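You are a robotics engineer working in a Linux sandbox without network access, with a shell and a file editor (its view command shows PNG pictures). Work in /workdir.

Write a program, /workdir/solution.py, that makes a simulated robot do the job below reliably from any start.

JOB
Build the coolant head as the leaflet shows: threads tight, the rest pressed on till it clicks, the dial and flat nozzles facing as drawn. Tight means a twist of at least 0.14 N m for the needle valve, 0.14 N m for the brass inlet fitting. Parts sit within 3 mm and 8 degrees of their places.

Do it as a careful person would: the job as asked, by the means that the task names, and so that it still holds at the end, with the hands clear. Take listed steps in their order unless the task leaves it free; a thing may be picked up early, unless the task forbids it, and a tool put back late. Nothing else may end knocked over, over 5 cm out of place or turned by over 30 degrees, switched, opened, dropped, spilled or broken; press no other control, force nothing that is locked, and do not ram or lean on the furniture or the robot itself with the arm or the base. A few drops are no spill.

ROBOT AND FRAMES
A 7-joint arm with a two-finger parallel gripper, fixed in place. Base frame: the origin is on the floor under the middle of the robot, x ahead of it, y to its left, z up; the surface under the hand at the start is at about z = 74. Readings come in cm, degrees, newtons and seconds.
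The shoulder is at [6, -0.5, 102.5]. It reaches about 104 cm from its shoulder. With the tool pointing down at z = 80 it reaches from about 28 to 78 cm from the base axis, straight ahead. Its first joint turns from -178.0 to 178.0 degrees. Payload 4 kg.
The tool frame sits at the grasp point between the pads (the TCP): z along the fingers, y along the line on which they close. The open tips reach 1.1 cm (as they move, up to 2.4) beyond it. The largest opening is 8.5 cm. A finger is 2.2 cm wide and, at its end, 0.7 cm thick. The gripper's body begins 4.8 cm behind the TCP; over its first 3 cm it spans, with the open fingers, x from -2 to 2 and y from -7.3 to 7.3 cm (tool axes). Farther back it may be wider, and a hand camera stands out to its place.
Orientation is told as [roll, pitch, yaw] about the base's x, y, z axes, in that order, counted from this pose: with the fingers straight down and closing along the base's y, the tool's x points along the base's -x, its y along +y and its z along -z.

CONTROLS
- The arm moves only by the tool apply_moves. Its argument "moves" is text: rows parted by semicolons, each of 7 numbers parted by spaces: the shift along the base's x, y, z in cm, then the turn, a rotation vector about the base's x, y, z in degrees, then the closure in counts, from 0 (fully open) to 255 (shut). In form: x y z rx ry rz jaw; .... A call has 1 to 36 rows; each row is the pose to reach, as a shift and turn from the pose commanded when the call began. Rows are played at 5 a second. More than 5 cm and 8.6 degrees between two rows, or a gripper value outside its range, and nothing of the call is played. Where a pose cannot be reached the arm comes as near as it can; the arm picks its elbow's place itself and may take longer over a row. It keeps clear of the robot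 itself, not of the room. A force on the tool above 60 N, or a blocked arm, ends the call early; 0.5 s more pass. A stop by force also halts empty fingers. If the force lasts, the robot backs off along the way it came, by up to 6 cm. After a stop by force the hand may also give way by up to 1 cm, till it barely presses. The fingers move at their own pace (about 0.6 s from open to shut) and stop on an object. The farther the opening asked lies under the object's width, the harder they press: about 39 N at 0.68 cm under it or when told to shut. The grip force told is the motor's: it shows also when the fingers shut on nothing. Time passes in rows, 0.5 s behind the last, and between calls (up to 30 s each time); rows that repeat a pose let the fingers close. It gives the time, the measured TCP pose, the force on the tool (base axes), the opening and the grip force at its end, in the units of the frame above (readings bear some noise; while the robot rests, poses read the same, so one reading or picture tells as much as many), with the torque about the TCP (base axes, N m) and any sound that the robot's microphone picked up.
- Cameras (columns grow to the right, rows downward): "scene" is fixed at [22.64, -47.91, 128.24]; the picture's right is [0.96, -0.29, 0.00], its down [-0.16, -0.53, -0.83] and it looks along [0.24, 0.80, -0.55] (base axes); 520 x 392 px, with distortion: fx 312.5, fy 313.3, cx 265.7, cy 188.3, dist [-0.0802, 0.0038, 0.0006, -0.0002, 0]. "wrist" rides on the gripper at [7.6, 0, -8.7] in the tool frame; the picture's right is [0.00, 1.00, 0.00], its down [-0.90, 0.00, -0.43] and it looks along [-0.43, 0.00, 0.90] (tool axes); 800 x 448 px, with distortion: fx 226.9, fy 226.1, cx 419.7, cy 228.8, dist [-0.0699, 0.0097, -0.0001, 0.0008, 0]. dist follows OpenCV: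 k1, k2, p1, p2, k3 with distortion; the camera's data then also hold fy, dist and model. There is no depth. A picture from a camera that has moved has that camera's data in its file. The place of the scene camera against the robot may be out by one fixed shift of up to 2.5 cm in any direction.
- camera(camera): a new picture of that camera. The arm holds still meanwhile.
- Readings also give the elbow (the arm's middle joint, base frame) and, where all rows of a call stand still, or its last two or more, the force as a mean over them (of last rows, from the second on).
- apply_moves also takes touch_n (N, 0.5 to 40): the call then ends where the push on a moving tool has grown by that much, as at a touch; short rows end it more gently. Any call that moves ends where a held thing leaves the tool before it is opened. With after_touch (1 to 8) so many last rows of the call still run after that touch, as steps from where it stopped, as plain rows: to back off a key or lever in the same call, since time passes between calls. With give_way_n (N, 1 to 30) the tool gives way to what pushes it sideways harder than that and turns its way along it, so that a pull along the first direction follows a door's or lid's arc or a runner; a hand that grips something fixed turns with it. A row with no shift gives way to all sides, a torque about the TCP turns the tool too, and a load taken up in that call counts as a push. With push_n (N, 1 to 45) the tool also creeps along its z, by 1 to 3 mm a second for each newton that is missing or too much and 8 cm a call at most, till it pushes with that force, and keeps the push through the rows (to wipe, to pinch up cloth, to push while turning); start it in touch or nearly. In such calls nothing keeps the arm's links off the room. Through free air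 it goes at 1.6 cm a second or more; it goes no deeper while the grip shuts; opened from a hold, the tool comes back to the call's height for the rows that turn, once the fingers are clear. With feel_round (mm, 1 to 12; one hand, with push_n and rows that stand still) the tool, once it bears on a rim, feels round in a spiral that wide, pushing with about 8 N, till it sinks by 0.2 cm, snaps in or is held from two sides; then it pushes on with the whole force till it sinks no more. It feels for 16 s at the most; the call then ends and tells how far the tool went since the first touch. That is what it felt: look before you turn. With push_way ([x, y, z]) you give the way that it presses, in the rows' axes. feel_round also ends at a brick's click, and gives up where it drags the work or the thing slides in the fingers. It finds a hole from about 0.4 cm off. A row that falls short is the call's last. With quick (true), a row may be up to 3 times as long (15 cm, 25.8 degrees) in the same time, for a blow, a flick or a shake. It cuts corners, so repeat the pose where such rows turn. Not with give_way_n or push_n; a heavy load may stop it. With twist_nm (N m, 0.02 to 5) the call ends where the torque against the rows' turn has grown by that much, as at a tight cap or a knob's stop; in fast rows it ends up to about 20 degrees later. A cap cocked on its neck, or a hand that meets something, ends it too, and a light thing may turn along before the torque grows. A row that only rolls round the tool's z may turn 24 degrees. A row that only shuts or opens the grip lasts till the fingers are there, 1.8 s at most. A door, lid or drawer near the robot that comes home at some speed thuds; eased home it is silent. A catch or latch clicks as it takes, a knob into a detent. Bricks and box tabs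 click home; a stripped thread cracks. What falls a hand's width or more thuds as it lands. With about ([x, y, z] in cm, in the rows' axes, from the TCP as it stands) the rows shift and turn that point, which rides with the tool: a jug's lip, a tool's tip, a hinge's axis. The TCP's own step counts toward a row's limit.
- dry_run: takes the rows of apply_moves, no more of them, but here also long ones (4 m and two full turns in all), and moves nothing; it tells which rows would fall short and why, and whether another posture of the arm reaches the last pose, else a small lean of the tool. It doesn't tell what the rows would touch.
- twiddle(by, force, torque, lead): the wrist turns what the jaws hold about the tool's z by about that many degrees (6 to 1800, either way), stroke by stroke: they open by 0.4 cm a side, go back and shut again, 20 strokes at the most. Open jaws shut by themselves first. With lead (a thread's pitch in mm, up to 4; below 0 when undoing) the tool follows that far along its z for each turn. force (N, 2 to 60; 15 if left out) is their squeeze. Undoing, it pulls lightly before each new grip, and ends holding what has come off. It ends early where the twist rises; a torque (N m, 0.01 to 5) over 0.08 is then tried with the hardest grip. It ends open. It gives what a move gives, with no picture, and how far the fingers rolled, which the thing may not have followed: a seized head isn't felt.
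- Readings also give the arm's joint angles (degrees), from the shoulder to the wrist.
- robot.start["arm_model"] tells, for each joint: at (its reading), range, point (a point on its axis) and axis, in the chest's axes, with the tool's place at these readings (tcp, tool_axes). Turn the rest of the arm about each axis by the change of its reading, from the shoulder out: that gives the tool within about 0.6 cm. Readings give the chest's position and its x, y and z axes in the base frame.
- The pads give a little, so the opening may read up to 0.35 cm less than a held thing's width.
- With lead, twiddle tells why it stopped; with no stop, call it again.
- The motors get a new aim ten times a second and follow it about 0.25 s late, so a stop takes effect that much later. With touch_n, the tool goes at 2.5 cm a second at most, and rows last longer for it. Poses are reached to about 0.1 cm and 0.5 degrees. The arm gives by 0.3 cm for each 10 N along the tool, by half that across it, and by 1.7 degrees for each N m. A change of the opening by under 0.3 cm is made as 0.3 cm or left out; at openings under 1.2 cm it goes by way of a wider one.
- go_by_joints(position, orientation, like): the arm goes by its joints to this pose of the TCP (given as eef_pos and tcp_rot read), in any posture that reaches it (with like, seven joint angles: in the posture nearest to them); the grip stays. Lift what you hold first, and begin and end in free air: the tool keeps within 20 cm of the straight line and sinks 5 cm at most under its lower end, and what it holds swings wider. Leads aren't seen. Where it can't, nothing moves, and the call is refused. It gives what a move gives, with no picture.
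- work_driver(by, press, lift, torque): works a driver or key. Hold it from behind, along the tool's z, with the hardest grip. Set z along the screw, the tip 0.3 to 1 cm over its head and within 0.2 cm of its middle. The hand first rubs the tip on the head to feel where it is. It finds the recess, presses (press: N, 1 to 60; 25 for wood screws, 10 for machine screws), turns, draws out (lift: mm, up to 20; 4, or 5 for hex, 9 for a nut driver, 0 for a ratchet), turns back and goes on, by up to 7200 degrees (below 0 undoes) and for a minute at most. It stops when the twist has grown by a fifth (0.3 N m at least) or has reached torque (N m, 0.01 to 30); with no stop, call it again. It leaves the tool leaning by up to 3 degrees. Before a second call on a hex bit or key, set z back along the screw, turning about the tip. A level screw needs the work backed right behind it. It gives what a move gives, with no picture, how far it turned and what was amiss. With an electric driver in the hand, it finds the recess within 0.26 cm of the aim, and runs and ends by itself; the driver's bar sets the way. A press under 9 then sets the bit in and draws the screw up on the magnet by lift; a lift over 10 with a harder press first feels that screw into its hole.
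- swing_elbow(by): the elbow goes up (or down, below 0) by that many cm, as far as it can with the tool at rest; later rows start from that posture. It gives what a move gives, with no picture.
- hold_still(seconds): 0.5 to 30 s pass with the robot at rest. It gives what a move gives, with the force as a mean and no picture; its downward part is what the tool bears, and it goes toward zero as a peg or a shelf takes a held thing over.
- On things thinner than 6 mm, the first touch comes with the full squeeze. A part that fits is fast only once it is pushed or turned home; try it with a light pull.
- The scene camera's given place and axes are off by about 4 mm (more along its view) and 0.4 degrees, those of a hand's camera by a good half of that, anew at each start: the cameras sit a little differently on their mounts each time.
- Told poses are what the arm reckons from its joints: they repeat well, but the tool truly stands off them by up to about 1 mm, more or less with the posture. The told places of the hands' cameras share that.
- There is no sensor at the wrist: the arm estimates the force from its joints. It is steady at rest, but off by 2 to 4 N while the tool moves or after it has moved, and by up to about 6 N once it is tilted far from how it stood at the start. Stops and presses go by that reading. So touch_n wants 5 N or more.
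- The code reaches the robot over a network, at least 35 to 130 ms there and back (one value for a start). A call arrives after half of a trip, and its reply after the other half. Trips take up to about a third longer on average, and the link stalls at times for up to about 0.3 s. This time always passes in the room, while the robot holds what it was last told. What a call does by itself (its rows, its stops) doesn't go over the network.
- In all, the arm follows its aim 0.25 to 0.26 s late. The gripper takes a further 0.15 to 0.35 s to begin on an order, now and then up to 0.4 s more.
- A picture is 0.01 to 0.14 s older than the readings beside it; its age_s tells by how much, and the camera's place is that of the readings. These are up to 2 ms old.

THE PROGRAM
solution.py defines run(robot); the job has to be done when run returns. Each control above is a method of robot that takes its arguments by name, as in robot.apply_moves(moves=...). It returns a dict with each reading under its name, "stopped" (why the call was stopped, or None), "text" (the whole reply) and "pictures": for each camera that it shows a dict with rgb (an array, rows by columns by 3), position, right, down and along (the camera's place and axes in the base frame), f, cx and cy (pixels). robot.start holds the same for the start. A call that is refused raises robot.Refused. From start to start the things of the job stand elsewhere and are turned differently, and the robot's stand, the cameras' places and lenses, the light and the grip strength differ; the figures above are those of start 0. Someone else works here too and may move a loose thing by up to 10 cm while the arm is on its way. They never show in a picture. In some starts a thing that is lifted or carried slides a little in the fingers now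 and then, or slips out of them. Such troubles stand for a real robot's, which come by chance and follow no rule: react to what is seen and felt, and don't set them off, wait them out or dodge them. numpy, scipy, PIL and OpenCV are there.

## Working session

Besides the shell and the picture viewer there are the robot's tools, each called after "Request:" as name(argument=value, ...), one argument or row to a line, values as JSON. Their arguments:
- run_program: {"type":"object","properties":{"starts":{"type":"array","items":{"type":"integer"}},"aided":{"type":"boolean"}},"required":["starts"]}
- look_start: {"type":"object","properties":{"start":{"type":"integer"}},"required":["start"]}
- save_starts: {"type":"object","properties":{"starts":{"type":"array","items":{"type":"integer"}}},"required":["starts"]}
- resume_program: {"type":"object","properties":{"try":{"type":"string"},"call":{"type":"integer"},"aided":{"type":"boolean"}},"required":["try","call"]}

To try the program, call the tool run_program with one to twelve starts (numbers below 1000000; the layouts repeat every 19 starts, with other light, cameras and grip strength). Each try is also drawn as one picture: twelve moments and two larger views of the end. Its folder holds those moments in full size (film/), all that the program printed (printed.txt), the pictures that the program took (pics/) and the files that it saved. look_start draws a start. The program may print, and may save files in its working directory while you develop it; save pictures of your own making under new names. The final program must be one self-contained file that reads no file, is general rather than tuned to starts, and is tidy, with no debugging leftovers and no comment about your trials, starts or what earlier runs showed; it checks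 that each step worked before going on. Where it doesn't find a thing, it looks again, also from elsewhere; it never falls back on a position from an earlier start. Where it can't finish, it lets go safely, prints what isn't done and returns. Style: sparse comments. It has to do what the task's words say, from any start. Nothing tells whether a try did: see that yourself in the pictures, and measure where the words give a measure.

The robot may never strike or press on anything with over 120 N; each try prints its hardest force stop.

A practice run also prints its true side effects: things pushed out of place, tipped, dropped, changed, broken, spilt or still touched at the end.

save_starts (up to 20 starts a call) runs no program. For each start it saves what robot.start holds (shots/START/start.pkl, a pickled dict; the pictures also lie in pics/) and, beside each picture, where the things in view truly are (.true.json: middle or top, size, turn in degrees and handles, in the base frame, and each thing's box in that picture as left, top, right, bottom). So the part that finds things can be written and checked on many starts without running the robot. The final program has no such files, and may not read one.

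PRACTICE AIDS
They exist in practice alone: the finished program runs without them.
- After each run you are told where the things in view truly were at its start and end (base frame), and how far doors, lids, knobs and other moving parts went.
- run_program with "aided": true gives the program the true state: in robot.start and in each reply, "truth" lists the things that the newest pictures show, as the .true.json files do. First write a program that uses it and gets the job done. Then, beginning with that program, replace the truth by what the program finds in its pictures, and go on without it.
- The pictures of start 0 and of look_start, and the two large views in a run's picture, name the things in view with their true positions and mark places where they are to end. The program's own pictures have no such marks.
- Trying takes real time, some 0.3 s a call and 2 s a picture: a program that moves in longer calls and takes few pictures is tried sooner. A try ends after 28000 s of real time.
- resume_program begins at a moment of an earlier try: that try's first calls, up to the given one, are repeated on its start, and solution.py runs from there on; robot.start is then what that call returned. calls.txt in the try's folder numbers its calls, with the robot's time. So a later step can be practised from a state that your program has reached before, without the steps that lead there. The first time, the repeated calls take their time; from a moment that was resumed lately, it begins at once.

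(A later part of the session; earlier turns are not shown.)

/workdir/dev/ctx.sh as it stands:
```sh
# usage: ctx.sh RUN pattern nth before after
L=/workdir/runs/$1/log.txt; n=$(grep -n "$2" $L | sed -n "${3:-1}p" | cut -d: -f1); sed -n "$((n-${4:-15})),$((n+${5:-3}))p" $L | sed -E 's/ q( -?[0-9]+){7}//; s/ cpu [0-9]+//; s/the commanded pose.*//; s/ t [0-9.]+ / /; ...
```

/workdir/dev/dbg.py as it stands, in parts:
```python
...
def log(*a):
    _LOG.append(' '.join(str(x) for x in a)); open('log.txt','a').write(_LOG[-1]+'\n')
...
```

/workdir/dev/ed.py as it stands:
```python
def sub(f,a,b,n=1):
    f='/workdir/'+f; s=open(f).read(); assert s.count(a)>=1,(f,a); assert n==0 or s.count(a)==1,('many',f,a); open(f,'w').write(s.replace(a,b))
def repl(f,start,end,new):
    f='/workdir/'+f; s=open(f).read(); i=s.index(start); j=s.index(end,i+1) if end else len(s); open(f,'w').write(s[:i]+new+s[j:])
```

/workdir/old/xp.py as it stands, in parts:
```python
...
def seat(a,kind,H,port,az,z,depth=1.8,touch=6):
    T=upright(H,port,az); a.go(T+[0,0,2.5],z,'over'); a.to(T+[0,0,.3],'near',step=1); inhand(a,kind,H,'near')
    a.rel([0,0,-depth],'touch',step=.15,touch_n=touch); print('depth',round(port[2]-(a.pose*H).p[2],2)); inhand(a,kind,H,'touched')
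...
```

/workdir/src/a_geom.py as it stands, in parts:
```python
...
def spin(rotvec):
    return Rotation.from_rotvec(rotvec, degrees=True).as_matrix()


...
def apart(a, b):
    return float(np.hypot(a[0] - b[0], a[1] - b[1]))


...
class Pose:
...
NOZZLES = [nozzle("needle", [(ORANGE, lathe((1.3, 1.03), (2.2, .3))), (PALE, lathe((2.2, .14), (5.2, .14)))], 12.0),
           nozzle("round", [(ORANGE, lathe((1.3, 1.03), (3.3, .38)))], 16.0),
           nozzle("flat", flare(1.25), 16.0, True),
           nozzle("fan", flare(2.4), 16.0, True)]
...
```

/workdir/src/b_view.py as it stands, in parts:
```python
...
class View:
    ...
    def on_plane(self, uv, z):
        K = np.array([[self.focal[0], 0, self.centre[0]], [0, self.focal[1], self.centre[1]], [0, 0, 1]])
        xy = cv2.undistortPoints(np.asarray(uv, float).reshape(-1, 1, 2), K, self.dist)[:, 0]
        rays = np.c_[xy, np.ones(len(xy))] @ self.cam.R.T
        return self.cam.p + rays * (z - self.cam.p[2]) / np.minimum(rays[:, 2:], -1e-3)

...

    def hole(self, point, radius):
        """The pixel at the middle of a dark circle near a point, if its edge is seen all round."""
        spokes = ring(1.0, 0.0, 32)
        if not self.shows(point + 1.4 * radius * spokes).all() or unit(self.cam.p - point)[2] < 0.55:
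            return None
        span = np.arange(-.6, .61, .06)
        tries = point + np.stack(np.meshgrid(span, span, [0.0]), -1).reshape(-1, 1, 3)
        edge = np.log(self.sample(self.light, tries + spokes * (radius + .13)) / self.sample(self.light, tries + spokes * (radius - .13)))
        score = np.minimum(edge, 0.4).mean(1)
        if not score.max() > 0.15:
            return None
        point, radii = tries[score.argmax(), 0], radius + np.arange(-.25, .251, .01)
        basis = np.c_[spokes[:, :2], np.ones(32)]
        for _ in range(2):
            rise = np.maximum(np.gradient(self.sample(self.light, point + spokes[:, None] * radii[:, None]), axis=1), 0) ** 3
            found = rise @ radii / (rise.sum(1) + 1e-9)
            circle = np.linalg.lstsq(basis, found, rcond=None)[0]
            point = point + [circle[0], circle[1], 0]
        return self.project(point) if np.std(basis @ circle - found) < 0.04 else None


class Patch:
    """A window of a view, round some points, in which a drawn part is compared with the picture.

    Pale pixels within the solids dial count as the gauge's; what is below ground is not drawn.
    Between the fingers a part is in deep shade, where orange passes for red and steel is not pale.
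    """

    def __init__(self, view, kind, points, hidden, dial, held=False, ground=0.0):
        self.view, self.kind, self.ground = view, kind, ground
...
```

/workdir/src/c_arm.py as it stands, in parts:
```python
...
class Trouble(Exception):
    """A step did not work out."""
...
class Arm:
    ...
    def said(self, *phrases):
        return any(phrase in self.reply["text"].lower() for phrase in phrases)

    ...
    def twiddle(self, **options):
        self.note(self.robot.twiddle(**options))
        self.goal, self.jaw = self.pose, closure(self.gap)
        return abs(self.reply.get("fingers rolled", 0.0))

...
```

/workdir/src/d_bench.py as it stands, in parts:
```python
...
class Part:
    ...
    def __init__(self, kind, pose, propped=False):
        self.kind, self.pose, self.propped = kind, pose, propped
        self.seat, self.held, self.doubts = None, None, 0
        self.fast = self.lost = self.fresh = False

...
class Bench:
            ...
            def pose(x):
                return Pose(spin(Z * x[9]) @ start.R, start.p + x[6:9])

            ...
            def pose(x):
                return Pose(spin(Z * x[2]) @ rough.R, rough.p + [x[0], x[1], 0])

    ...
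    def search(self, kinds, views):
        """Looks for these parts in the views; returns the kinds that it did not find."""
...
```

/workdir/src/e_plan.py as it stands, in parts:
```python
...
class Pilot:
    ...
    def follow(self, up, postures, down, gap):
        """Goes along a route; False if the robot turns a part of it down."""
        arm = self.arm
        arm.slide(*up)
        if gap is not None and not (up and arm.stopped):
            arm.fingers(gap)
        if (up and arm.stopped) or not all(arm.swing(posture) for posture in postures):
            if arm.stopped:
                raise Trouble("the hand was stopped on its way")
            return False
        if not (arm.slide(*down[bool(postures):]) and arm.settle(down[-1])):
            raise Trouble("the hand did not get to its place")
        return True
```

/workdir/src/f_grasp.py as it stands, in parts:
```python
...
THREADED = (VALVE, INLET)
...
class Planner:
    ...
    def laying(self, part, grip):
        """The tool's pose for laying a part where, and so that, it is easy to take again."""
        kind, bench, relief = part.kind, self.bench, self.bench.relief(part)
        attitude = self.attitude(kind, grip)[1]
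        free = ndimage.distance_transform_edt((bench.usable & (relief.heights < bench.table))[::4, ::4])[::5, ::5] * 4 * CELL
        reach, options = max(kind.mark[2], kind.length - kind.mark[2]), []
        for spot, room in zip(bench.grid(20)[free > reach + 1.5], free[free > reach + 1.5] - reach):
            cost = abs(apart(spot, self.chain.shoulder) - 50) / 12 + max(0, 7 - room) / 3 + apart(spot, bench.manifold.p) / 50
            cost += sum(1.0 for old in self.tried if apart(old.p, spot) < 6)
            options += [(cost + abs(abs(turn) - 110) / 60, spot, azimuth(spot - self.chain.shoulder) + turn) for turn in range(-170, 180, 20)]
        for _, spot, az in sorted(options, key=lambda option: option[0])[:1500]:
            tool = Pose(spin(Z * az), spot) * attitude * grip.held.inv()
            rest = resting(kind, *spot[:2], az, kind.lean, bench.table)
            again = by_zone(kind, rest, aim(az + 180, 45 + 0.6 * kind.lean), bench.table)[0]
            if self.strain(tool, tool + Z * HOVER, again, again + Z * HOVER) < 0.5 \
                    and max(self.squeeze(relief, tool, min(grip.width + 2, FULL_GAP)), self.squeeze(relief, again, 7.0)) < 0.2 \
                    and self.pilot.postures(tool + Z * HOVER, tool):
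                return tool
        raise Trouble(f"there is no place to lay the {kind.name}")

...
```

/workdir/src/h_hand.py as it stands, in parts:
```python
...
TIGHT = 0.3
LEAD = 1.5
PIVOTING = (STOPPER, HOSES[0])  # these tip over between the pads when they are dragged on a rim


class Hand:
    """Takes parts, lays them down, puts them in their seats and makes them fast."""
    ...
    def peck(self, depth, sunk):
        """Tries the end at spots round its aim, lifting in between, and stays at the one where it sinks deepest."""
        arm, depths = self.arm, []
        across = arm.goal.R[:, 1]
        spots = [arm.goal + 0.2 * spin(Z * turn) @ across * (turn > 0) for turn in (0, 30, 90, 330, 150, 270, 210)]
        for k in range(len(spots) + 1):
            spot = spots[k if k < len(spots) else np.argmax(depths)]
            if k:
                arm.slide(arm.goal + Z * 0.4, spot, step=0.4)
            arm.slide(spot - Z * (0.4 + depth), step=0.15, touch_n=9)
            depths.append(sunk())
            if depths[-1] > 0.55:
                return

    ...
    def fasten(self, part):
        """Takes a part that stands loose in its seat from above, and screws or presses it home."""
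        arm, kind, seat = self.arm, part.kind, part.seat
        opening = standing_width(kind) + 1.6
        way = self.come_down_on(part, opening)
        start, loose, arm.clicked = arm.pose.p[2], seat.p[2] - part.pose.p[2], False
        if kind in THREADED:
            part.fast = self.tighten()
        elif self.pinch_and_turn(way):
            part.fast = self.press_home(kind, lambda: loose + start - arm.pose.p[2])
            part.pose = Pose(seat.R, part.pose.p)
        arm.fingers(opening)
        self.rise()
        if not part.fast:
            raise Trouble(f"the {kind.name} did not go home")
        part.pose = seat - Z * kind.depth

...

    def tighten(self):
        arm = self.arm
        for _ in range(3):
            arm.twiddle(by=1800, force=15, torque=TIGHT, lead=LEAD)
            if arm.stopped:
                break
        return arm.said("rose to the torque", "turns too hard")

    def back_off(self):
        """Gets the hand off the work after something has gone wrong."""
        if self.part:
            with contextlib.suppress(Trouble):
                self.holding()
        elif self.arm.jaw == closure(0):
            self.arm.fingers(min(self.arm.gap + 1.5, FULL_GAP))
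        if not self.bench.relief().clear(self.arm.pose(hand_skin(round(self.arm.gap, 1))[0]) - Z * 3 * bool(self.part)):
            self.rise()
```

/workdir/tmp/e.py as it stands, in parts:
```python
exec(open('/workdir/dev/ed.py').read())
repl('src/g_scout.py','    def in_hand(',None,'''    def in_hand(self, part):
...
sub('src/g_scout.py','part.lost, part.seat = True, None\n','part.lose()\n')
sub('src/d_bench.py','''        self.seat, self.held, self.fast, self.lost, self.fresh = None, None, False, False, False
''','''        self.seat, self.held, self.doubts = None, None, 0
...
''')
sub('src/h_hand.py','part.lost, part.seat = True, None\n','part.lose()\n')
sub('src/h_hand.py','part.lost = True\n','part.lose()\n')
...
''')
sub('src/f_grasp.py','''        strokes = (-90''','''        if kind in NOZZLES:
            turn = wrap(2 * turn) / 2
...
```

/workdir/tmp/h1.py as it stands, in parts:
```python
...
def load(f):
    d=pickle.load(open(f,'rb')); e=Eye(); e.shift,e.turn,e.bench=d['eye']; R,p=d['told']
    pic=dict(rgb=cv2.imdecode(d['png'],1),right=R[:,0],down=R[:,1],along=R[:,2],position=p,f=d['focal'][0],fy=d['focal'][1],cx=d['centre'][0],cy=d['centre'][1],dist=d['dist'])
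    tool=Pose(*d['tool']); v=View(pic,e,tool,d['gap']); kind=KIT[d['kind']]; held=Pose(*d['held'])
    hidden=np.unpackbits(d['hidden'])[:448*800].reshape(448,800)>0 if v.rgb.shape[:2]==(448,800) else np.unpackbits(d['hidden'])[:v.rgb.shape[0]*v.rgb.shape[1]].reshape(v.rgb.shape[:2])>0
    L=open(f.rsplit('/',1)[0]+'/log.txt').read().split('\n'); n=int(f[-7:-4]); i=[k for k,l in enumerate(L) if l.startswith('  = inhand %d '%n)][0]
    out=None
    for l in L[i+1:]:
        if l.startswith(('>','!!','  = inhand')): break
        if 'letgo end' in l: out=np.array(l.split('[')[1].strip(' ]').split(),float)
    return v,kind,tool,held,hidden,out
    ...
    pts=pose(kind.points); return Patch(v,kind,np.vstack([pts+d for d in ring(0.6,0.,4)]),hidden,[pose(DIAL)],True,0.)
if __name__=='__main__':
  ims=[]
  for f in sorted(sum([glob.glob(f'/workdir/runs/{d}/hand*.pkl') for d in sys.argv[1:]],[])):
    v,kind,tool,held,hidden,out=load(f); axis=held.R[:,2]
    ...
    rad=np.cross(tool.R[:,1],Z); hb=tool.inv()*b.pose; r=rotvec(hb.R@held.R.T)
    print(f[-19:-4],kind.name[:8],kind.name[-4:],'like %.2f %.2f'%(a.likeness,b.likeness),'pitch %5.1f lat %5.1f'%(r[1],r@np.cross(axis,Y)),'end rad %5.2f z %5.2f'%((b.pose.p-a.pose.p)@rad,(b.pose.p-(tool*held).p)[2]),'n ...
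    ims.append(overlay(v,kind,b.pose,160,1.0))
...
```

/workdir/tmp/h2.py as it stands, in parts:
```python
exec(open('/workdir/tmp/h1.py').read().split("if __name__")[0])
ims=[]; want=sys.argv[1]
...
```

Request:
run_program(
  starts=[52,48,51],
  aided=true,
)

```text
start 52: the program ran to its end; ended at 732 s after 403 calls; force stops 0; side effects: none; picture: runs/028_start52/film.png
truly, at the start (base frame, cm): needle valve middle [43.2, 41.8, 75.1], turned 119.0 degrees; needle valve middle [69.9, 14.7, 75.1], turned -54.0 degrees; needle valve middle [44.4, 35.0, 75.1], turned 146.0 degrees; needle valve middle [67.5, 40.1, 75.1], turned 70.0 degrees; brass inlet fitting middle [52.5, 46.3, 75.2], turned -95.0 degrees; black stopper middle [66.2, -1.9, 75.0], turned 93.0 degrees; pressure gauge middle [62.3, 17.7, 75.1], turned 165.0 degrees; stub coolant hose middle [38.8, 4.9, 75.0], turned -81.0 degrees; short coolant hose middle [62.1, -14.6, 79.6], turned -86.0 degrees; medium coolant hose middle [63.0, -29.0, 81.1], turned -86.0 degrees; long coolant hose middle [62.4, -19.4, 82.5], turned -86.0 degrees; needle nozzle middle [53.8, -22.8, 74.7], turned -137.0 degrees; round nozzle middle [81.1, -11.1, 74.9], turned 22.0 degrees; flat nozzle middle [53.9, -28.4, 74.8], turned -81.0 degrees; fan nozzle middle [63.4, -37.4, 74.8], turned 58.0 degrees; valve block middle [56.0, 34.5, 75.2], turned -90.0 degrees
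truly, at the end (base frame, cm): needle valve middle [43.2, 41.8, 75.1], turned 119.0 degrees; needle valve middle [69.9, 14.7, 75.1], turned -54.0 degrees; needle valve middle [44.4, 35.0, 75.1], turned 146.0 degrees; needle valve middle [67.5, 40.1, 75.1], turned 70.0 degrees; brass inlet fitting middle [52.5, 46.3, 75.2], turned -95.0 degrees; black stopper middle [43.2, -31.4, 75.0], turned 122.0 degrees; pressure gauge middle [62.3, 17.7, 75.1], turned 165.0 degrees; stub coolant hose middle [33.3, -43.0, 75.0], turned -82.0 degrees; short coolant hose middle [62.1, -14.6, 79.6], turned -86.0 degrees; medium coolant hose middle [63.0, -29.0, 81.1], turned -86.0 degrees; long coolant hose middle [62.4, -19.4, 82.5], turned -86.0 degrees; needle nozzle middle [53.8, -22.8, 74.7], turned -137.0 degrees; round nozzle middle [81.1, -11.1, 74.9], turned 22.0 degrees; flat nozzle middle [53.9, -28.4, 74.8], turned -81.0 degrees; fan nozzle middle [63.4, -37.4, 74.8], turned 58.0 degrees; hose block middle [62.4, -19.4, 75.2], turned -86.0 degrees
table 74.02
stop t28 d1.29 0.03 0.11 0.03 0.12 0.02 0.02 0.01 0.07 (0.09,0.09) mid[-0.19 -0.01 z-0.03 t1] feel 1.47 (0.22,0.09) end[-0.21 -0.07 z-0.02 t0]
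stop t51 d1.01 0.18 0.93 (0.15,-0.01) end[-0.16 0.01 z-0.06 t1]
stop t51 d0.98 inj(0.09,-0.22) 0.04 0.03 0.00 1.00 (0.23,-0.00) end[-0.24 -0.00 z0.01 t1]
stub t45 d1.09 0.09 1.09 (0.19,-0.04) end[-0.23 -0.00 z0.05 t0]
stub t51 d1.05 0.12 1.05 (0.13,-0.02) end[-0.10 0.09 z0.00 t2]
stub t51 d1.01 0.03 0.05 0.03 0.10 0.01 0.53 0.04 0.11 (0.01,0.15) mid[-0.12 0.34 z-0.03 t12] feel 1.28 (0.15,-0.21) end[-0.07 0.20 z0.04 t2]
stub t51 d1.05 inj(0.06,-0.25) -0.08 -0.10 -0.11 -0.10 -0.13 0.93 (0.10,-0.02) end[-0.13 0.17 z-0.12 t4]
stub t51 d1.00 inj(-0.21,0.01) 0.03 0.04 0.05 0.14 0.01 0.03 0.04 0.18 (0.02,0.10) mid[-0.08 -0.05 z0.03 t1] feel 1.26 (0.07,0.10) end[-0.08 -0.07 z0.02 t1]
stub t51 d1.03 inj(-0.02,0.25) 0.02 0.18 0.07 0.04 0.02 0.05 0.04 0.14 (0.11,0.07) mid[-0.10 0.01 z0.00 t1] feel 1.30 (0.07,0.04) end[-0.16 -0.06 z-0.04 t1]

start 48: the program ran to its end; ended at 917 s after 496 calls; force stops 0; side effects: none; picture: runs/028_start48/film.png
truly, at the start (base frame, cm): needle valve middle [58.2, 31.3, 75.1], turned 90.0 degrees; needle valve middle [45.5, 23.8, 75.1], turned -124.0 degrees; needle valve middle [41.6, 49.8, 75.1], turned 101.0 degrees; needle valve middle [67.7, 50.9, 75.1], turned -140.0 degrees; brass inlet fitting middle [42.5, 44.0, 75.2], turned 4.0 degrees; black stopper middle [71.5, 68.3, 75.0], turned 127.0 degrees; pressure gauge middle [73.3, 7.3, 75.1], turned 19.0 degrees; stub coolant hose middle [41.4, -24.1, 75.0], turned -60.0 degrees; short coolant hose middle [58.5, 5.5, 79.6], turned -101.0 degrees; medium coolant hose middle [55.8, -8.7, 81.1], turned -101.0 degrees; long coolant hose middle [57.6, 0.8, 82.5], turned -101.0 degrees; needle nozzle middle [78.9, -6.1, 74.7], turned 111.0 degrees; round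 nozzle middle [66.8, -20.4, 74.9], turned 169.0 degrees; flat nozzle middle [82.1, 11.9, 74.8], turned 173.0 degrees; fan nozzle middle [66.2, 21.2, 74.8], turned 153.0 degrees; hose block middle [57.6, 0.8, 75.2], turned -101.0 degrees
truly, at the end (base frame, cm): needle valve middle [58.2, 31.3, 75.1], turned 90.0 degrees; needle valve middle [45.5, 23.8, 75.1], turned -124.0 degrees; needle valve middle [41.6, 49.8, 75.1], turned 101.0 degrees; needle valve middle [67.7, 50.9, 75.1], turned -140.0 degrees; brass inlet fitting middle [42.5, 44.0, 75.2], turned 4.0 degrees; black stopper middle [37.3, 34.7, 75.0], turned -111.0 degrees; pressure gauge middle [73.3, 7.3, 75.1], turned 19.0 degrees; stub coolant hose middle [30.9, 24.5, 75.0], turned 28.0 degrees; short coolant hose middle [58.5, 5.5, 79.6], turned -101.0 degrees; medium coolant hose middle [55.8, -8.7, 81.1], turned -101.0 degrees; long coolant hose middle [57.6, 0.8, 82.5], turned -101.0 degrees; needle nozzle middle [78.9, -6.1, 74.7], turned 111.0 degrees; round nozzle middle [66.8, -20.4, 74.9], turned 169.0 degrees; flat nozzle middle [82.1, 11.9, 74.8], turned 173.0 degrees; fan nozzle middle [66.2, 21.2, 74.8], turned 153.0 degrees; hose block middle [57.6, 0.8, 75.2], turned -101.0 degrees
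table 74.05
trying again: the hand was stopped on its way
stop t51 d1.00 0.12 0.15 0.12 0.90 (0.12,0.24) end[0.01 -0.10 z0.08 t2]
stop t51 d0.99 0.14 0.13 0.15 0.26 0.16 0.30 0.15 1.00 (0.11,0.20) end[-0.09 -0.04 z0.07 t1]
stop t51 d1.05 inj(0.06,-0.20) 0.12 0.12 0.10 0.11 0.11 0.13 0.12 0.14 (0.02,-0.05) mid[-0.08 -0.07 z0.12 t1] feel 1.40 (0.14,0.29) end[-0.05 -0.10 z0.17 t1]
trying again: the stub hose is not where it was
stub t38 d1.06 1.03 (0.02,0.11) end[-0.12 0.01 z0.06 t1]
stub t51 d1.03 1.08 (0.07,0.05) end[-0.12 0.09 z0.11 t1]
trying again: the hand did not get to its place
stub t51 d1.06 1.05 (0.05,0.06) end[-0.14 0.08 z-0.13 t2]
stub t51 d1.02 inj(0.10,-0.18) 0.03 -0.01 -0.02 0.01 0.01 0.05 0.02 0.05 (0.04,0.02) mid[-0.03 0.17 z-0.02 t5] feel 0.21 (0.68,-0.56) end[-0.03 0.13 z0.14 t3]
stub t51 d1.02 inj(-0.21,0.02) 0.04 0.03 0.04 1.03 (0.01,0.12) end[-0.13 0.10 z-0.05 t2]
stub t51 d1.04 inj(-0.08,0.25) 0.02 1.09 (0.04,0.11) end[-0.05 0.08 z-0.08 t1]

start 51: the program ran to its end; ended at 808 s after 415 calls; force stops 0; side effects: none; picture: runs/028_start51/film.png
truly, at the start (base frame, cm): needle valve middle [42.7, 35.2, 75.1], turned 118.0 degrees; needle valve middle [63.9, 58.6, 75.1], turned 122.0 degrees; needle valve middle [45.9, 47.9, 75.1], turned 93.0 degrees; needle valve middle [46.9, 56.9, 75.1], turned 135.0 degrees; brass inlet fitting middle [55.5, 54.2, 75.2], turned -147.0 degrees; black stopper middle [56.9, 21.9, 75.0], turned -178.0 degrees; pressure gauge middle [63.6, 15.7, 75.1], turned 2.0 degrees; stub coolant hose middle [66.0, -34.6, 75.0], turned 50.0 degrees; short coolant hose middle [62.9, -2.6, 79.6], turned -96.0 degrees; medium coolant hose middle [61.3, -17.0, 81.1], turned -96.0 degrees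; long coolant hose middle [62.3, -7.4, 82.5], turned -96.0 degrees; needle nozzle middle [38.5, -11.1, 74.7], turned 128.0 degrees; round nozzle middle [79.2, -15.9, 74.9], turned -17.0 degrees; flat nozzle middle [51.5, -4.6, 74.8], turned 71.0 degrees; fan nozzle middle [72.8, -6.6, 74.8], turned -7.0 degrees; hose block middle [62.3, -7.4, 75.2], turned -96.0 degrees
truly, at the end (base frame, cm): needle valve middle [42.7, 35.2, 75.1], turned 118.0 degrees; needle valve middle [63.9, 58.6, 75.1], turned 122.0 degrees; needle valve middle [45.9, 47.9, 75.1], turned 93.0 degrees; needle valve middle [46.9, 56.9, 75.1], turned 135.0 degrees; brass inlet fitting middle [55.5, 54.2, 75.2], turned -147.0 degrees; black stopper middle [31.5, 43.2, 75.0], turned 38.0 degrees; pressure gauge middle [63.6, 15.7, 75.1], turned 2.0 degrees; stub coolant hose middle [48.0, -27.4, 75.0], turned 133.0 degrees; short coolant hose middle [62.9, -2.6, 79.6], turned -96.0 degrees; medium coolant hose middle [61.3, -17.0, 81.1], turned -96.0 degrees; long coolant hose middle [62.3, -7.4, 82.5], turned -96.0 degrees; needle nozzle middle [38.5, -11.1, 74.7], turned 128.0 degrees; round nozzle middle [79.2, -15.9, 74.9], turned -17.0 degrees; flat nozzle middle [51.5, -4.6, 74.8], turned 71.0 degrees; fan nozzle middle [72.8, -6.6, 74.8], turned -7.0 degrees; hose block middle [62.3, -7.4, 75.2], turned -96.0 degrees
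table 74.01
stop t51 d0.99 1.11 (-0.03,-0.04) end[-0.03 0.04 z0.24 t3]
stop t51 d0.99 0.10 0.10 0.14 0.10 0.11 0.10 0.09 0.18 (-0.01,-0.20) mid[-0.02 0.20 z0.10 t1] feel 1.29 (0.01,-0.27) end[-0.02 0.13 z0.12 t2]
stop t51 d0.99 inj(0.09,-0.18) 1.01 (0.05,-0.13) end[-0.06 -0.01 z0.23 t1]
stub t28 d1.28 0.05 1.23 (0.16,-0.05) end[-0.06 0.12 z-0.00 t1]
stub t51 d1.02 0.25 1.09 (0.18,-0.09) end[0.02 0.21 z0.26 t1]
stub t51 d1.09 0.28 1.11 (0.14,-0.08) end[0.01 0.13 z0.19 t2]
stub t51 d1.05 inj(0.08,-0.22) 0.34 0.26 0.22 0.25 0.25 1.15 (0.14,-0.09) end[0.09 0.17 z0.22 t2]
stub t51 d1.05 inj(-0.20,0.00) 0.24 0.28 0.25 0.29 0.24 0.24 0.25 0.24 (-0.01,0.09) mid[-0.02 0.22 z0.21 t3] feel 1.36 (0.13,0.03) end[0.04 0.15 z0.03 t2]
stub t51 d1.01 inj(-0.11,0.26) 0.25 0.24 0.24 0.22 0.22 0.23 0.21 0.25 (-0.11,0.23) mid[0.07 0.11 z0.22 t1] feel 1.32 (0.15,-0.07) end[-0.00 0.07 z0.20 t1]
```

```bash
cd /workdir; sed -n 1,25p tmp/h1.py; cat > tmp/h3.py <<'E'
exec(open('/workdir/tmp/h1.py').read().split("if __name__")[0])
import inspect
src=open('/workdir/src/b_view.py').read(); i=src.index('    def hole('); j=src.index('class Patch')
exec('class V2:\n'+src[i:j].replace('< 0.55','< 0.3').replace('< 0.04 else','< 0.08 else')); View.hole=V2.hole
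for d in sys.argv[1:]:
  for dd in sorted(glob.glob(f'/workdir/runs/{d}')):
    L=open(dd+'/log.txt').read(); row=[]
    for f in sorted(glob.glob(dd+'/hand*.pkl')):
        v,kind,tool,held,hidden,out=load(f); h=pickle.load(open(f,'rb')); seat=Pose(*h['seat'])
        if kind in NOZZLES: continue
        uv=v.hole(seat.p,.96 if kind not in THREADED else .58); y=tool.R[:,1]
        n=int(f[-7:-4]); m=re.search(r'inhand %d .*?lat (\S+).*?EXP ([^\n]*)'%n,L,re.S); found=re.findall(r'\((\S+?,\S+?)\)',m[2])[-1]
        e=None if uv is None else v.on_plane(uv,seat.p[2])[0]-seat.p
        print(dd[-2:],kind.name[:4],'seen',None if e is None else '%.2f %.2f'%(e@y,e@np.cross(y,Z)),'found',found,'inhand lat',m[1])
E
python3 tmp/h3.py '028*'
```

```text
exec(open('/workdir/dev/lib.py').read())
def load(f):
    d=pickle.load(open(f,'rb')); e=Eye(); e.shift,e.turn,e.bench=d['eye']; R,p=d['told']
    pic=dict(rgb=cv2.imdecode(d['png'],1),right=R[:,0],down=R[:,1],along=R[:,2],position=p,f=d['focal'][0],fy=d['focal'][1],cx=d['centre'][0],cy=d['centre'][1],dist=d['dist'])
    tool=Pose(*d['tool']); v=View(pic,e,tool,d['gap']); kind=KIT[d['kind']]; held=Pose(*d['held'])
    hidden=np.unpackbits(d['hidden'])[:448*800].reshape(448,800)>0 if v.rgb.shape[:2]==(448,800) else np.unpackbits(d['hidden'])[:v.rgb.shape[0]*v.rgb.shape[1]].reshape(v.rgb.shape[:2])>0
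    L=open(f.rsplit('/',1)[0]+'/log.txt').read().split('\n'); n=int(f[-7:-4]); i=[k for k,l in enumerate(L) if l.startswith('  = inhand %d '%n)][0]
    out=None
    for l in L[i+1:]:
        if l.startswith(('>','!!','  = inhand')): break
        if 'letgo end' in l: out=np.array(l.split('[')[1].strip(' ]').split(),float)
    return v,kind,tool,held,hidden,out
def patch_of(v,kind,pose,hidden):
    pts=pose(kind.points); return Patch(v,kind,np.vstack([pts+d for d in ring(0.6,0.,4)]),hidden,[pose(DIAL)],True,0.)
if __name__=='__main__':
  ims=[]
  for f in sorted(sum([glob.glob(f'/workdir/runs/{d}/hand*.pkl') for d in sys.argv[1:]],[])):
    v,kind,tool,held,hidden,out=load(f); axis=held.R[:,2]
    pads=held.p+axis*((Z*(tip_reach(v.gap)-1.1)-held.p)@axis); P=patch_of(v,kind,tool*held,hidden)
    def sits(x): return held.turned(np.cross(axis,Y)*x[0]+Y*x[3],pads)+Y*x[1]+axis*x[2]
    a=fit([P],lambda x:tool*sits(np.r_[x,0]),np.zeros(3),[1,.04,.04],[3 if kind is GAUGE else 1,.02,.1])
    b=fit([P],lambda x:tool*sits(x),np.zeros(4),[1,.04,.04,2],[3 if kind is GAUGE else 1,.02,.1,3])
    rad=np.cross(tool.R[:,1],Z); hb=tool.inv()*b.pose; r=rotvec(hb.R@held.R.T)
    print(f[-19:-4],kind.name[:8],kind.name[-4:],'like %.2f %.2f'%(a.likeness,b.likeness),'pitch %5.1f lat %5.1f'%(r[1],r@np.cross(axis,Y)),'end rad %5.2f z %5.2f'%((b.pose.p-a.pose.p)@rad,(b.pose.p-(tool*held).p)[2]),'needed',None if out is None else '%5.2f'%(-out@rad))
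    ims.append(overlay(v,kind,b.pose,160,1.0))
48 stop seen 0.06 0.09 found 0.12,0.24 inhand lat -0.01
48 stop seen 0.06 0.11 found 0.11,0.20 inhand lat -0.01
48 stop seen 0.06 0.10 found 0.14,0.29 inhand lat 0.05
48 stub seen 0.06 -0.11 found 0.02,0.11 inhand lat 0.09
48 stub seen 0.04 -0.03 found 0.07,0.05 inhand lat 0.14
48 stub seen 0.04 -0.04 found 0.05,0.06 inhand lat 0.05
48 stub seen -0.01 -0.08 found 0.68,-0.56 inhand lat -0.02
48 stub seen 0.02 -0.05 found 0.01,0.12 inhand lat 0.05
48 stub seen 0.03 -0.03 found 0.04,0.11 inhand lat 0.04
51 stop seen 0.07 -0.12 found -0.03,-0.04 inhand lat -0.00
51 stop seen 0.06 -0.11 found 0.01,-0.27 inhand lat 0.05
51 stop seen 0.05 -0.08 found 0.05,-0.13 inhand lat 0.06
51 stub seen None found 0.16,-0.05 inhand lat -0.22
51 stub seen 0.08 -0.06 found 0.18,-0.09 inhand lat 0.00
51 stub seen 0.09 -0.04 found 0.14,-0.08 inhand lat 0.04
51 stub seen 0.07 -0.03 found 0.14,-0.09 inhand lat 0.02
51 stub seen 0.10 -0.07 found 0.13,0.03 inhand lat 0.03
51 stub seen 0.05 -0.07 found 0.15,-0.07 inhand lat 0.00
52 stop seen None found 0.22,0.09 inhand lat 0.22
52 stop seen 0.10 0.02 found 0.15,-0.01 inhand lat 0.21
52 stop seen 0.14 0.03 found 0.23,-0.00 inhand lat 0.24
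52 stub seen 0.13 0.06 found 0.19,-0.04 inhand lat 0.19
52 stub seen 0.09 0.05 found 0.13,-0.02 inhand lat 0.11
52 stub seen 0.11 0.05 found 0.15,-0.21 inhand lat 0.14
52 stub seen 0.09 0.09 found 0.10,-0.02 inhand lat 0.10
52 stub seen 0.10 0.03 found 0.07,0.10 inhand lat 0.06
52 stub seen 0.09 0.09 found 0.07,0.04 inhand lat 0.09
```

```bash
cd /workdir; python3 - <<'E'
exec(open('dev/ed.py').read())
sub('src/h_hand.py','''        across = arm.goal.R[:, 1]
        spots = [arm.goal + 0.2 * spin(Z * turn) @ across * (turn > 0) for turn in (0, 30, 90, 330, 150, 270, 210)]
''','''        spots = [arm.goal] + [arm.goal + 0.18 * spin(Z * turn) @ arm.goal.R[:, 1] for turn in (0, 60, -60, 120, -120, 180)]
''')
sub('src/h_hand.py','depths[-1] > 0.55','depths[-1] > 0.45')
E
sh dev/ctx.sh 028_start48 "did not get" 1 7 3; echo; sh dev/ctx.sh 028_start48 "not where" 1 6 2;  echo; sh dev/ctx.sh 028_start48 "was stopped" 1 6 2
```

```text
 #298 apply 4r [0 0 4.5 0 0 0 255] p 54.49 31.56 84.77 F 2.9 0.3 -0.4 gap 2.09
> lay_down
 #299 go_by dq 0 p 60.03 17.37 90.84 F 0.2 0.7 -1.5 gap 2.09
 #300 go_by dq 0 p 60.81 2.64 96.69 F 0.1 -3.1 -0.7 gap 2.09
 #301 go_by dq 0 p 57.33 -10.69 101.8 F 2.6 0.3 -0.4 gap 2.09
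 #302 go_by dq 0 p 50.54 -21.56 106.18 F 0.8 2.2 -0.5 gap 2.09
 #303 apply 14r [0 -0 -25 0 -0 0 255] p 50.54 -21.55 81.16 F 1.6 -0.9 0.2 gap 0.0 stopped in row 14: the held thing left the tool; 
!! lay_down the hand did not get to its place
> back_off
 #304 apply 3r [0 0 0 0 0 0 255] p 50.55 -21.56 81.19 F 1.6 -0.9 0.2 gap 0.0
 #305 apply 3r [0 0 0 0 0 0 165] p 50.55 -21.55 81.18 F 1.6 -0.8 0.2 gap 3.0

 #212 go_by dq 0 p 43.11 -13.0 90.68 F 0.7 0.2 -1.2 gap 7.56
 #213 go_by dq 1 p 38.8 -22.68 95.23 F 0.4 1.5 -0.4 gap 7.56
 #214 apply 9r [2.64 -1.82 -14 0 0 0 30] p 41.48 -24.42 81.24 F 0.1 0.9 0.1 gap 7.56
 #215 camera
 = leans 0.000 0.749 0.294 0.000
 = refit 8 stub hose like 0.75 sight 0.44 mid [ 47.58 -23.27 75.08] moved [6.4 4.07 0. ] turn 118.4 
!! take the stub hose is not where it was
> back_off
> find_again stub hose 

 #50 apply 1r [0.58 0.52 0 0 -0 0.02 91] p 71.02 67.83 81.08 F 0.0 -0.5 -0.4 gap 5.51
 #51 apply 9r [0 0 -4.5 0 0 0 91] {'touch_n': 8} p 71.0 67.89 76.55 F -0.1 -0.8 1.0 gap 5.51
 #52 apply 3r [0 0 0 0 0 0 255] p 71.01 67.88 76.57 F -0.1 -0.8 1.1 gap 3.08
 #53 apply 4r [0 0 4.5 0 0 0 255] p 71.01 67.89 81.06 F 2.2 0.1 0.6 gap 3.08
> lay_down
 #54 go_by dq 28 p 66.49 70.23 80.59 F 0.3 0.9 -0.9 gap 0.0 stopped: the held thing left the tool; 
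!! lay_down the hand was stopped on its way
> back_off
 #55 apply 3r [0 0 0 0 0 0 255] p 66.89 70.0 80.64 F 2.6 -0.0 -0.8 gap 0.0
```

```bash
cd /workdir; python3 - <<'E'
exec(open('dev/ed.py').read())
sub('src/f_grasp.py','''            cost = abs(apart(spot, self.chain.shoulder) - 50) / 12 + max(0, 7 - room) / 3 + apart(spot, bench.manifold.p) / 50
''','''            cost = abs(apart(spot, self.chain.shoulder) - 50) / 12 + max(0, 7 - room) / 3
            cost += (apart(self.pilot.arm.pose.p, spot) + apart(spot, bench.manifold.p)) / 50
''')
E
grep -h twidd runs/0{18,19,2[0-6]}*/log.txt | sed -E 's/.*gap [0-9.]+ //; s/fingers rolled: ([0-9]+)[0-9]\.0/\1x/' | sort | uniq -c | sort -rn | cut -c1-200 | head -30; grep -h -B3 -A1 twidd runs/026_start47/log.txt | head -7 | cut -c1-250
```

```text
     51 14x strokes: 3 stopped: the twist at the wrist rose to the torque asked for
     34 92x strokes: 6
     14 93x strokes: 6
     10 91x strokes: 6
      7 94x strokes: 6
      5 90x strokes: 6
      4 15x strokes: 3 stopped: the twist at the wrist rose to the torque asked for
      3 18x strokes: 4 stopped: the twist at the wrist rose to the torque asked for
      3 14x strokes: 4 stopped: the twist at the wrist rose to the torque asked for
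      3 12x strokes: 3 stopped: the twist at the wrist rose to the torque asked for
      3 11x strokes: 3 stopped: the twist at the wrist rose to the torque asked for
      2 95x strokes: 6
      2 16x strokes: 3 stopped: the twist at the wrist rose to the torque asked for
      2 13x strokes: 3 stopped: the twist at the wrist rose to the torque asked for
      1 19x strokes: 4 stopped: the twist at the wrist rose to the torque asked for
   #69 apply 3r [0 0 0 0 0 0 131]  t 150.2 p 54.29 -2.02 86.36 q -3 35 -1 95 1 51 1 F -1.0 -0.6 0.7 gap 4.11
   #70 apply 2r [-0 -0 0 -0 -0 -6.12 131]  t 151.2 p 54.29 -2.04 86.34 q -2 34 0 95 0 51 -4 F -0.9 -0.7 1.3 gap 4.11
   #71 apply 9r [0 0 -4.5 0 -0 0 131] {'touch_n': 8} t 153.7 p 54.29 -2.02 81.9 q -2 39 0 97 0 44 -4 F -0.8 -0.2 0.0 gap 4.11
   #72 twidd {'by': 1800, 'force': 15, 'torque': 0.3, 'lead': 1.5} t 216.6 p 54.23 -1.95 81.6 q 29 48 53 99 -46 57 -165 F 0.2 -0.7 0.2 gap 3.84 fingers rolled: 920.0 strokes: 6
   #73 twidd {'by': 1800, 'force': 15, 'torque': 0.3, 'lead': 1.5} t 242.9 p 54.26 -1.87 81.55 q 19 42 34 99 -31 48 -99 F -0.6 0.5 -1.1 gap 3.84 fingers rolled: 144.0 strokes: 3 stopped: the twist at the wrist rose to the torque asked for
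   #74 apply 3r [0 0 0 0 0 0 131]  t 244.1 p 54.26 -1.87 81.55 q 19 42 34 99 -31 48 -99 F -0.6 0.6 -1.0 gap 4.11
--
```

```bash
cd /workdir; python3 - <<'E'
exec(open('dev/ed.py').read())
repl('src/h_hand.py','    def tighten(self):','    def back_off','''    def tighten(self, part):
        """Screws a part in till it is tight. One that binds long before its thread is used up is undone again."""
        arm = self.arm
        for _ in range(3):
            part.rolled += arm.twiddle(by=1800, force=15, torque=TIGHT, lead=LEAD)
            if arm.stopped:
                break
        tight = arm.said("rose to the torque", "turns too hard")
        if tight and part.rolled < LEAST_ROLL:
            arm.twiddle(by=-part.rolled - 90, force=30, lead=-LEAD)
            part.rolled, tight = 0.0, False
        return tight

''')
sub('src/h_hand.py','self.tighten()','self.tighten(part)')
sub('src/h_hand.py','LEAD = 1.5\n','LEAD = 1.5\nLEAST_ROLL = 500\n')
sub('src/d_bench.py','self.seat, self.held, self.doubts = None, None, 0','self.seat, self.held, self.doubts, self.rolled = None, None, 0, 0.0')
sub('src/e_plan.py','raise Trouble("the hand was stopped on its way")','raise Trouble(f"on the way, {arm.stopped}")')
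sub('src/e_plan.py','raise Trouble("the hand did not get to its place")','raise Trouble(f"on the way, {arm.stopped or \'the hand fell short\'}")')
E
cat > dev/e13.py <<'E'
_ti=Hand.tighten; _k=[0]
def _t2(self,part):
    global LEAST_ROLL
    _k[0]+=1; LEAST_ROLL=5000 if _k[0]==1 and self.arm.robot.start['eef_pos'][1]!=0 else 500
    return _ti(self,part)
Hand.tighten=_t2
E
cat dev/j1.py dev/e13.py > dev/xp.py; sh dev/mk.sh xp
```

```text
20:34:50
```

Request:
run_program(
  starts=[53,54,55,56],
)

```text
start 53: the program ran to its end; ended at 2149 s after 873 calls; force stops 0; side effects: none; picture: runs/029_start53/film.png
truly, at the start (base frame, cm): needle valve middle [54.1, 57.9, 75.1], turned 64.0 degrees; needle valve middle [69.2, 32.8, 75.1], turned 85.0 degrees; needle valve middle [49.7, 34.0, 75.3], turned -96.0 degrees; needle valve middle [63.5, 46.5, 75.1], turned 124.0 degrees; brass inlet fitting middle [41.4, 35.7, 75.2], turned -138.0 degrees; black stopper middle [33.7, 36.7, 75.0], turned 60.0 degrees; pressure gauge middle [64.4, 28.1, 75.1], turned -4.0 degrees; stub coolant hose middle [57.3, -1.4, 75.0], turned -102.0 degrees; short coolant hose middle [62.0, -5.2, 79.6], turned -90.0 degrees; medium coolant hose middle [62.0, -19.6, 81.1], turned -90.0 degrees; long coolant hose middle [62.0, -10.0, 82.5], turned -90.0 degrees; needle nozzle middle [60.3, 19.2, 74.7], turned -42.0 degrees; round nozzle middle [71.6, -19.8, 74.9], turned -46.0 degrees; flat nozzle middle [43.7, -22.2, 74.8], turned 142.0 degrees; fan nozzle middle [44.3, -11.0, 74.8], turned -32.0 degrees; valve block middle [55.0, 43.4, 75.2], turned -91.0 degrees
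truly, at the end (base frame, cm): needle valve middle [49.2, 23.1, 78.3], turned 177.0 degrees; needle valve middle [49.2, 17.7, 78.3], turned -120.0 degrees; needle valve middle [49.2, 6.9, 78.3], turned -152.0 degrees; needle valve middle [49.2, 12.3, 78.3], turned -111.0 degrees; brass inlet fitting middle [51.5, 28.5, 78.8], turned 152.0 degrees; black stopper middle [49.2, 1.5, 77.4], turned -87.0 degrees; pressure gauge middle [53.8, 1.5, 79.4], turned -90.0 degrees; stub coolant hose middle [53.8, 23.1, 79.2], turned -103.0 degrees; short coolant hose middle [53.8, 17.7, 80.7], turned 1.0 degrees; medium coolant hose middle [53.8, 12.3, 82.1], turned -179.0 degrees; long coolant hose middle [53.8, 6.9, 83.6], turned 104.0 degrees; needle nozzle middle [53.8, 23.1, 84.3], turned 148.0 degrees; round nozzle middle [53.8, 17.7, 86.3], turned 165.0 degrees; flat nozzle middle [53.8, 12.2, 89.4], turned 92.0 degrees; fan nozzle middle [49.1, -14.1, 74.8], turned -38.0 degrees; hose block middle [62.0, -10.0, 75.2], turned -90.0 degrees
trying again: the needle valve did not go home
trying again: there is no clear way for the hand
trying again: there is no clear way for the hand
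trying again: there is no clear way for the hand
giving up: the fan nozzle could not be fitted
not done: fan nozzle

start 54: the program ran to its end; ended at 2086 s after 815 calls; force stops 0; side effects: none; picture: runs/029_start54/film.png
truly, at the start (base frame, cm): needle valve middle [79.5, -20.9, 75.1], turned -12.0 degrees; needle valve middle [67.1, -24.2, 75.1], turned -137.0 degrees; needle valve middle [62.4, -37.3, 75.1], turned 115.0 degrees; needle valve middle [52.7, -18.5, 75.1], turned -179.0 degrees; brass inlet fitting middle [69.0, 1.9, 75.2], turned 4.0 degrees; black stopper middle [46.1, -18.9, 75.0], turned 55.0 degrees; pressure gauge middle [30.2, -35.3, 75.1], turned 17.0 degrees; stub coolant hose middle [21.8, -66.3, 75.0], turned -61.0 degrees; short coolant hose middle [43.7, -51.0, 79.6], turned -135.0 degrees; medium coolant hose middle [33.5, -61.2, 81.1], turned -135.0 degrees; long coolant hose middle [40.3, -54.4, 82.5], turned -135.0 degrees; needle nozzle middle [31.6, -51.1, 74.7], turned 162.0 degrees; round nozzle middle [57.6, -43.8, 74.9], turned -125.0 degrees; flat nozzle middle [39.9, -27.2, 74.8], turned -116.0 degrees; fan nozzle middle [23.1, -27.0, 74.8], turned 71.0 degrees; valve block middle [73.0, -5.6, 75.2], turned -133.0 degrees
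truly, at the end (base frame, cm): needle valve middle [54.7, -22.0, 78.3], turned 138.0 degrees; needle valve middle [47.0, -29.6, 78.3], turned -176.0 degrees; needle valve middle [50.8, -25.8, 78.3], turned -168.0 degrees; needle valve middle [43.2, -33.4, 78.3], turned -153.0 degrees; brass inlet fitting middle [60.1, -19.8, 78.8], turned 165.0 degrees; black stopper middle [39.4, -37.3, 77.4], turned 177.0 degrees; pressure gauge middle [42.6, -40.5, 79.4], turned -135.0 degrees; stub coolant hose middle [57.9, -25.2, 79.2], turned -144.0 degrees; short coolant hose middle [54.1, -29.1, 80.7], turned -15.0 degrees; medium coolant hose middle [50.3, -32.9, 82.1], turned 23.0 degrees; long coolant hose middle [12.6, -50.0, 75.0], turned -105.0 degrees; needle nozzle middle [31.7, -51.0, 74.7], turned 112.0 degrees; round nozzle middle [57.6, -43.8, 74.9], turned -125.0 degrees; flat nozzle middle [39.9, -27.2, 74.8], turned -116.0 degrees; fan nozzle middle [23.1, -27.0, 74.8], turned 71.0 degrees; hose block middle [40.3, -54.4, 75.2], turned -135.0 degrees
trying again: the needle valve did not go home
trying again: the long hose did not go into its seat
giving up: the long hose could not be fitted
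not done: long hose, needle nozzle, round nozzle, flat nozzle, fan nozzle

start 55: the program ran to its end; ended at 1838 s after 653 calls; force stops 0; side effects: none; picture: runs/029_start55/film.png
truly, at the start (base frame, cm): needle valve middle [66.9, 36.0, 75.1], turned -169.0 degrees; needle valve middle [61.8, 66.3, 75.1], turned 108.0 degrees; needle valve middle [67.3, 27.7, 75.1], turned 86.0 degrees; needle valve middle [65.2, 44.6, 75.1], turned 141.0 degrees; brass inlet fitting middle [44.4, 60.4, 75.2], turned -54.0 degrees; black stopper middle [60.9, 32.8, 75.0], turned 11.0 degrees; pressure gauge middle [77.6, 6.3, 75.1], turned -8.0 degrees; stub coolant hose middle [66.5, 18.2, 75.0], turned -17.0 degrees; short coolant hose middle [61.5, 11.2, 79.6], turned -83.0 degrees; medium coolant hose middle [63.2, -3.1, 81.1], turned -83.0 degrees; long coolant hose middle [62.0, 6.4, 82.5], turned -83.0 degrees; needle nozzle middle [42.9, 9.5, 74.7], turned -171.0 degrees; round nozzle middle [44.6, 2.6, 74.9], turned 139.0 degrees; flat nozzle middle [45.0, -6.2, 74.8], turned 33.0 degrees; fan nozzle middle [51.0, -17.4, 74.8], turned 147.0 degrees; valve block middle [56.0, 54.5, 75.2], turned -90.0 degrees
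truly, at the end (base frame, cm): needle valve middle [49.2, 27.7, 78.3], turned -111.0 degrees; needle valve middle [49.2, 33.1, 78.3], turned -110.0 degrees; needle valve middle [49.2, 16.9, 78.3], turned -131.0 degrees; needle valve middle [49.2, 22.3, 78.3], turned -114.0 degrees; brass inlet fitting middle [51.5, 38.5, 78.8], turned -129.0 degrees; black stopper middle [49.2, 11.5, 77.4], turned -75.0 degrees; pressure gauge middle [53.8, 11.5, 79.4], turned -90.0 degrees; stub coolant hose middle [53.8, 33.1, 79.2], turned -52.0 degrees; short coolant hose middle [53.8, 27.7, 80.7], turned 20.0 degrees; medium coolant hose middle [53.8, 22.3, 82.1], turned -52.0 degrees; long coolant hose middle [53.8, 16.9, 83.6], turned -69.0 degrees; needle nozzle middle [53.8, 33.1, 84.3], turned -150.0 degrees; round nozzle middle [53.8, 27.7, 86.3], turned 177.0 degrees; flat nozzle middle [53.8, 22.3, 89.4], turned 90.0 degrees; fan nozzle middle [53.8, 16.9, 92.3], turned 90.0 degrees; hose block middle [62.0, 6.4, 75.2], turned -83.0 degrees
trying again: the needle valve did not go home
the coolant head is built

start 56: the program ran to its end; ended at 1761 s after 659 calls; force stops 0; side effects: none; picture: runs/029_start56/film.png
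truly, at the start (base frame, cm): needle valve middle [44.8, 49.5, 75.1], turned 22.0 degrees; needle valve middle [61.9, 40.9, 75.1], turned -142.0 degrees; needle valve middle [60.1, 20.6, 75.1], turned -51.0 degrees; needle valve middle [46.0, 67.2, 75.1], turned 162.0 degrees; brass inlet fitting middle [65.5, 31.7, 75.2], turned 25.0 degrees; black stopper middle [60.3, 36.6, 75.0], turned -151.0 degrees; pressure gauge middle [67.4, 27.1, 75.1], turned 0.0 degrees; stub coolant hose middle [48.2, -19.2, 75.0], turned 153.0 degrees; short coolant hose middle [60.6, 0.6, 79.6], turned -88.0 degrees; medium coolant hose middle [61.1, -13.8, 81.1], turned -88.0 degrees; long coolant hose middle [60.7, -4.2, 82.5], turned -88.0 degrees; needle nozzle middle [50.4, -4.2, 74.7], turned -59.0 degrees; round nozzle middle [70.5, -14.4, 74.9], turned -119.0 degrees; flat nozzle middle [66.9, 14.0, 74.8], turned -46.0 degrees; fan nozzle middle [45.4, 7.6, 74.8], turned 10.0 degrees; hose block middle [60.7, -4.2, 75.2], turned -88.0 degrees
truly, at the end (base frame, cm): needle valve middle [49.2, 33.1, 78.3], turned -137.0 degrees; needle valve middle [49.2, 22.3, 78.3], turned -131.0 degrees; needle valve middle [49.2, 27.7, 78.3], turned -110.0 degrees; needle valve middle [49.2, 16.9, 78.3], turned -116.0 degrees; brass inlet fitting middle [51.5, 38.5, 78.8], turned -135.0 degrees; black stopper middle [49.2, 11.5, 77.4], turned -38.0 degrees; pressure gauge middle [53.8, 11.5, 79.4], turned -90.0 degrees; stub coolant hose middle [53.8, 33.1, 79.2], turned -59.0 degrees; short coolant hose middle [53.8, 27.7, 80.7], turned 17.0 degrees; medium coolant hose middle [53.8, 22.3, 82.1], turned -59.0 degrees; long coolant hose middle [53.8, 16.9, 83.6], turned -178.0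 degrees; needle nozzle middle [53.8, 33.1, 84.3], turned -178.0 degrees; round nozzle middle [53.8, 27.7, 86.3], turned 176.0 degrees; flat nozzle middle [53.8, 22.3, 89.4], turned 90.0 degrees; fan nozzle middle [53.8, 16.9, 92.3], turned 90.0 degrees; hose block middle [60.7, -4.2, 75.2], turned -88.0 degrees
trying again: the needle valve did not go home
trying again: the fan nozzle cannot be put in as it is held
trying again: the fan nozzle cannot be put in as it is held
the coolant head is built
```

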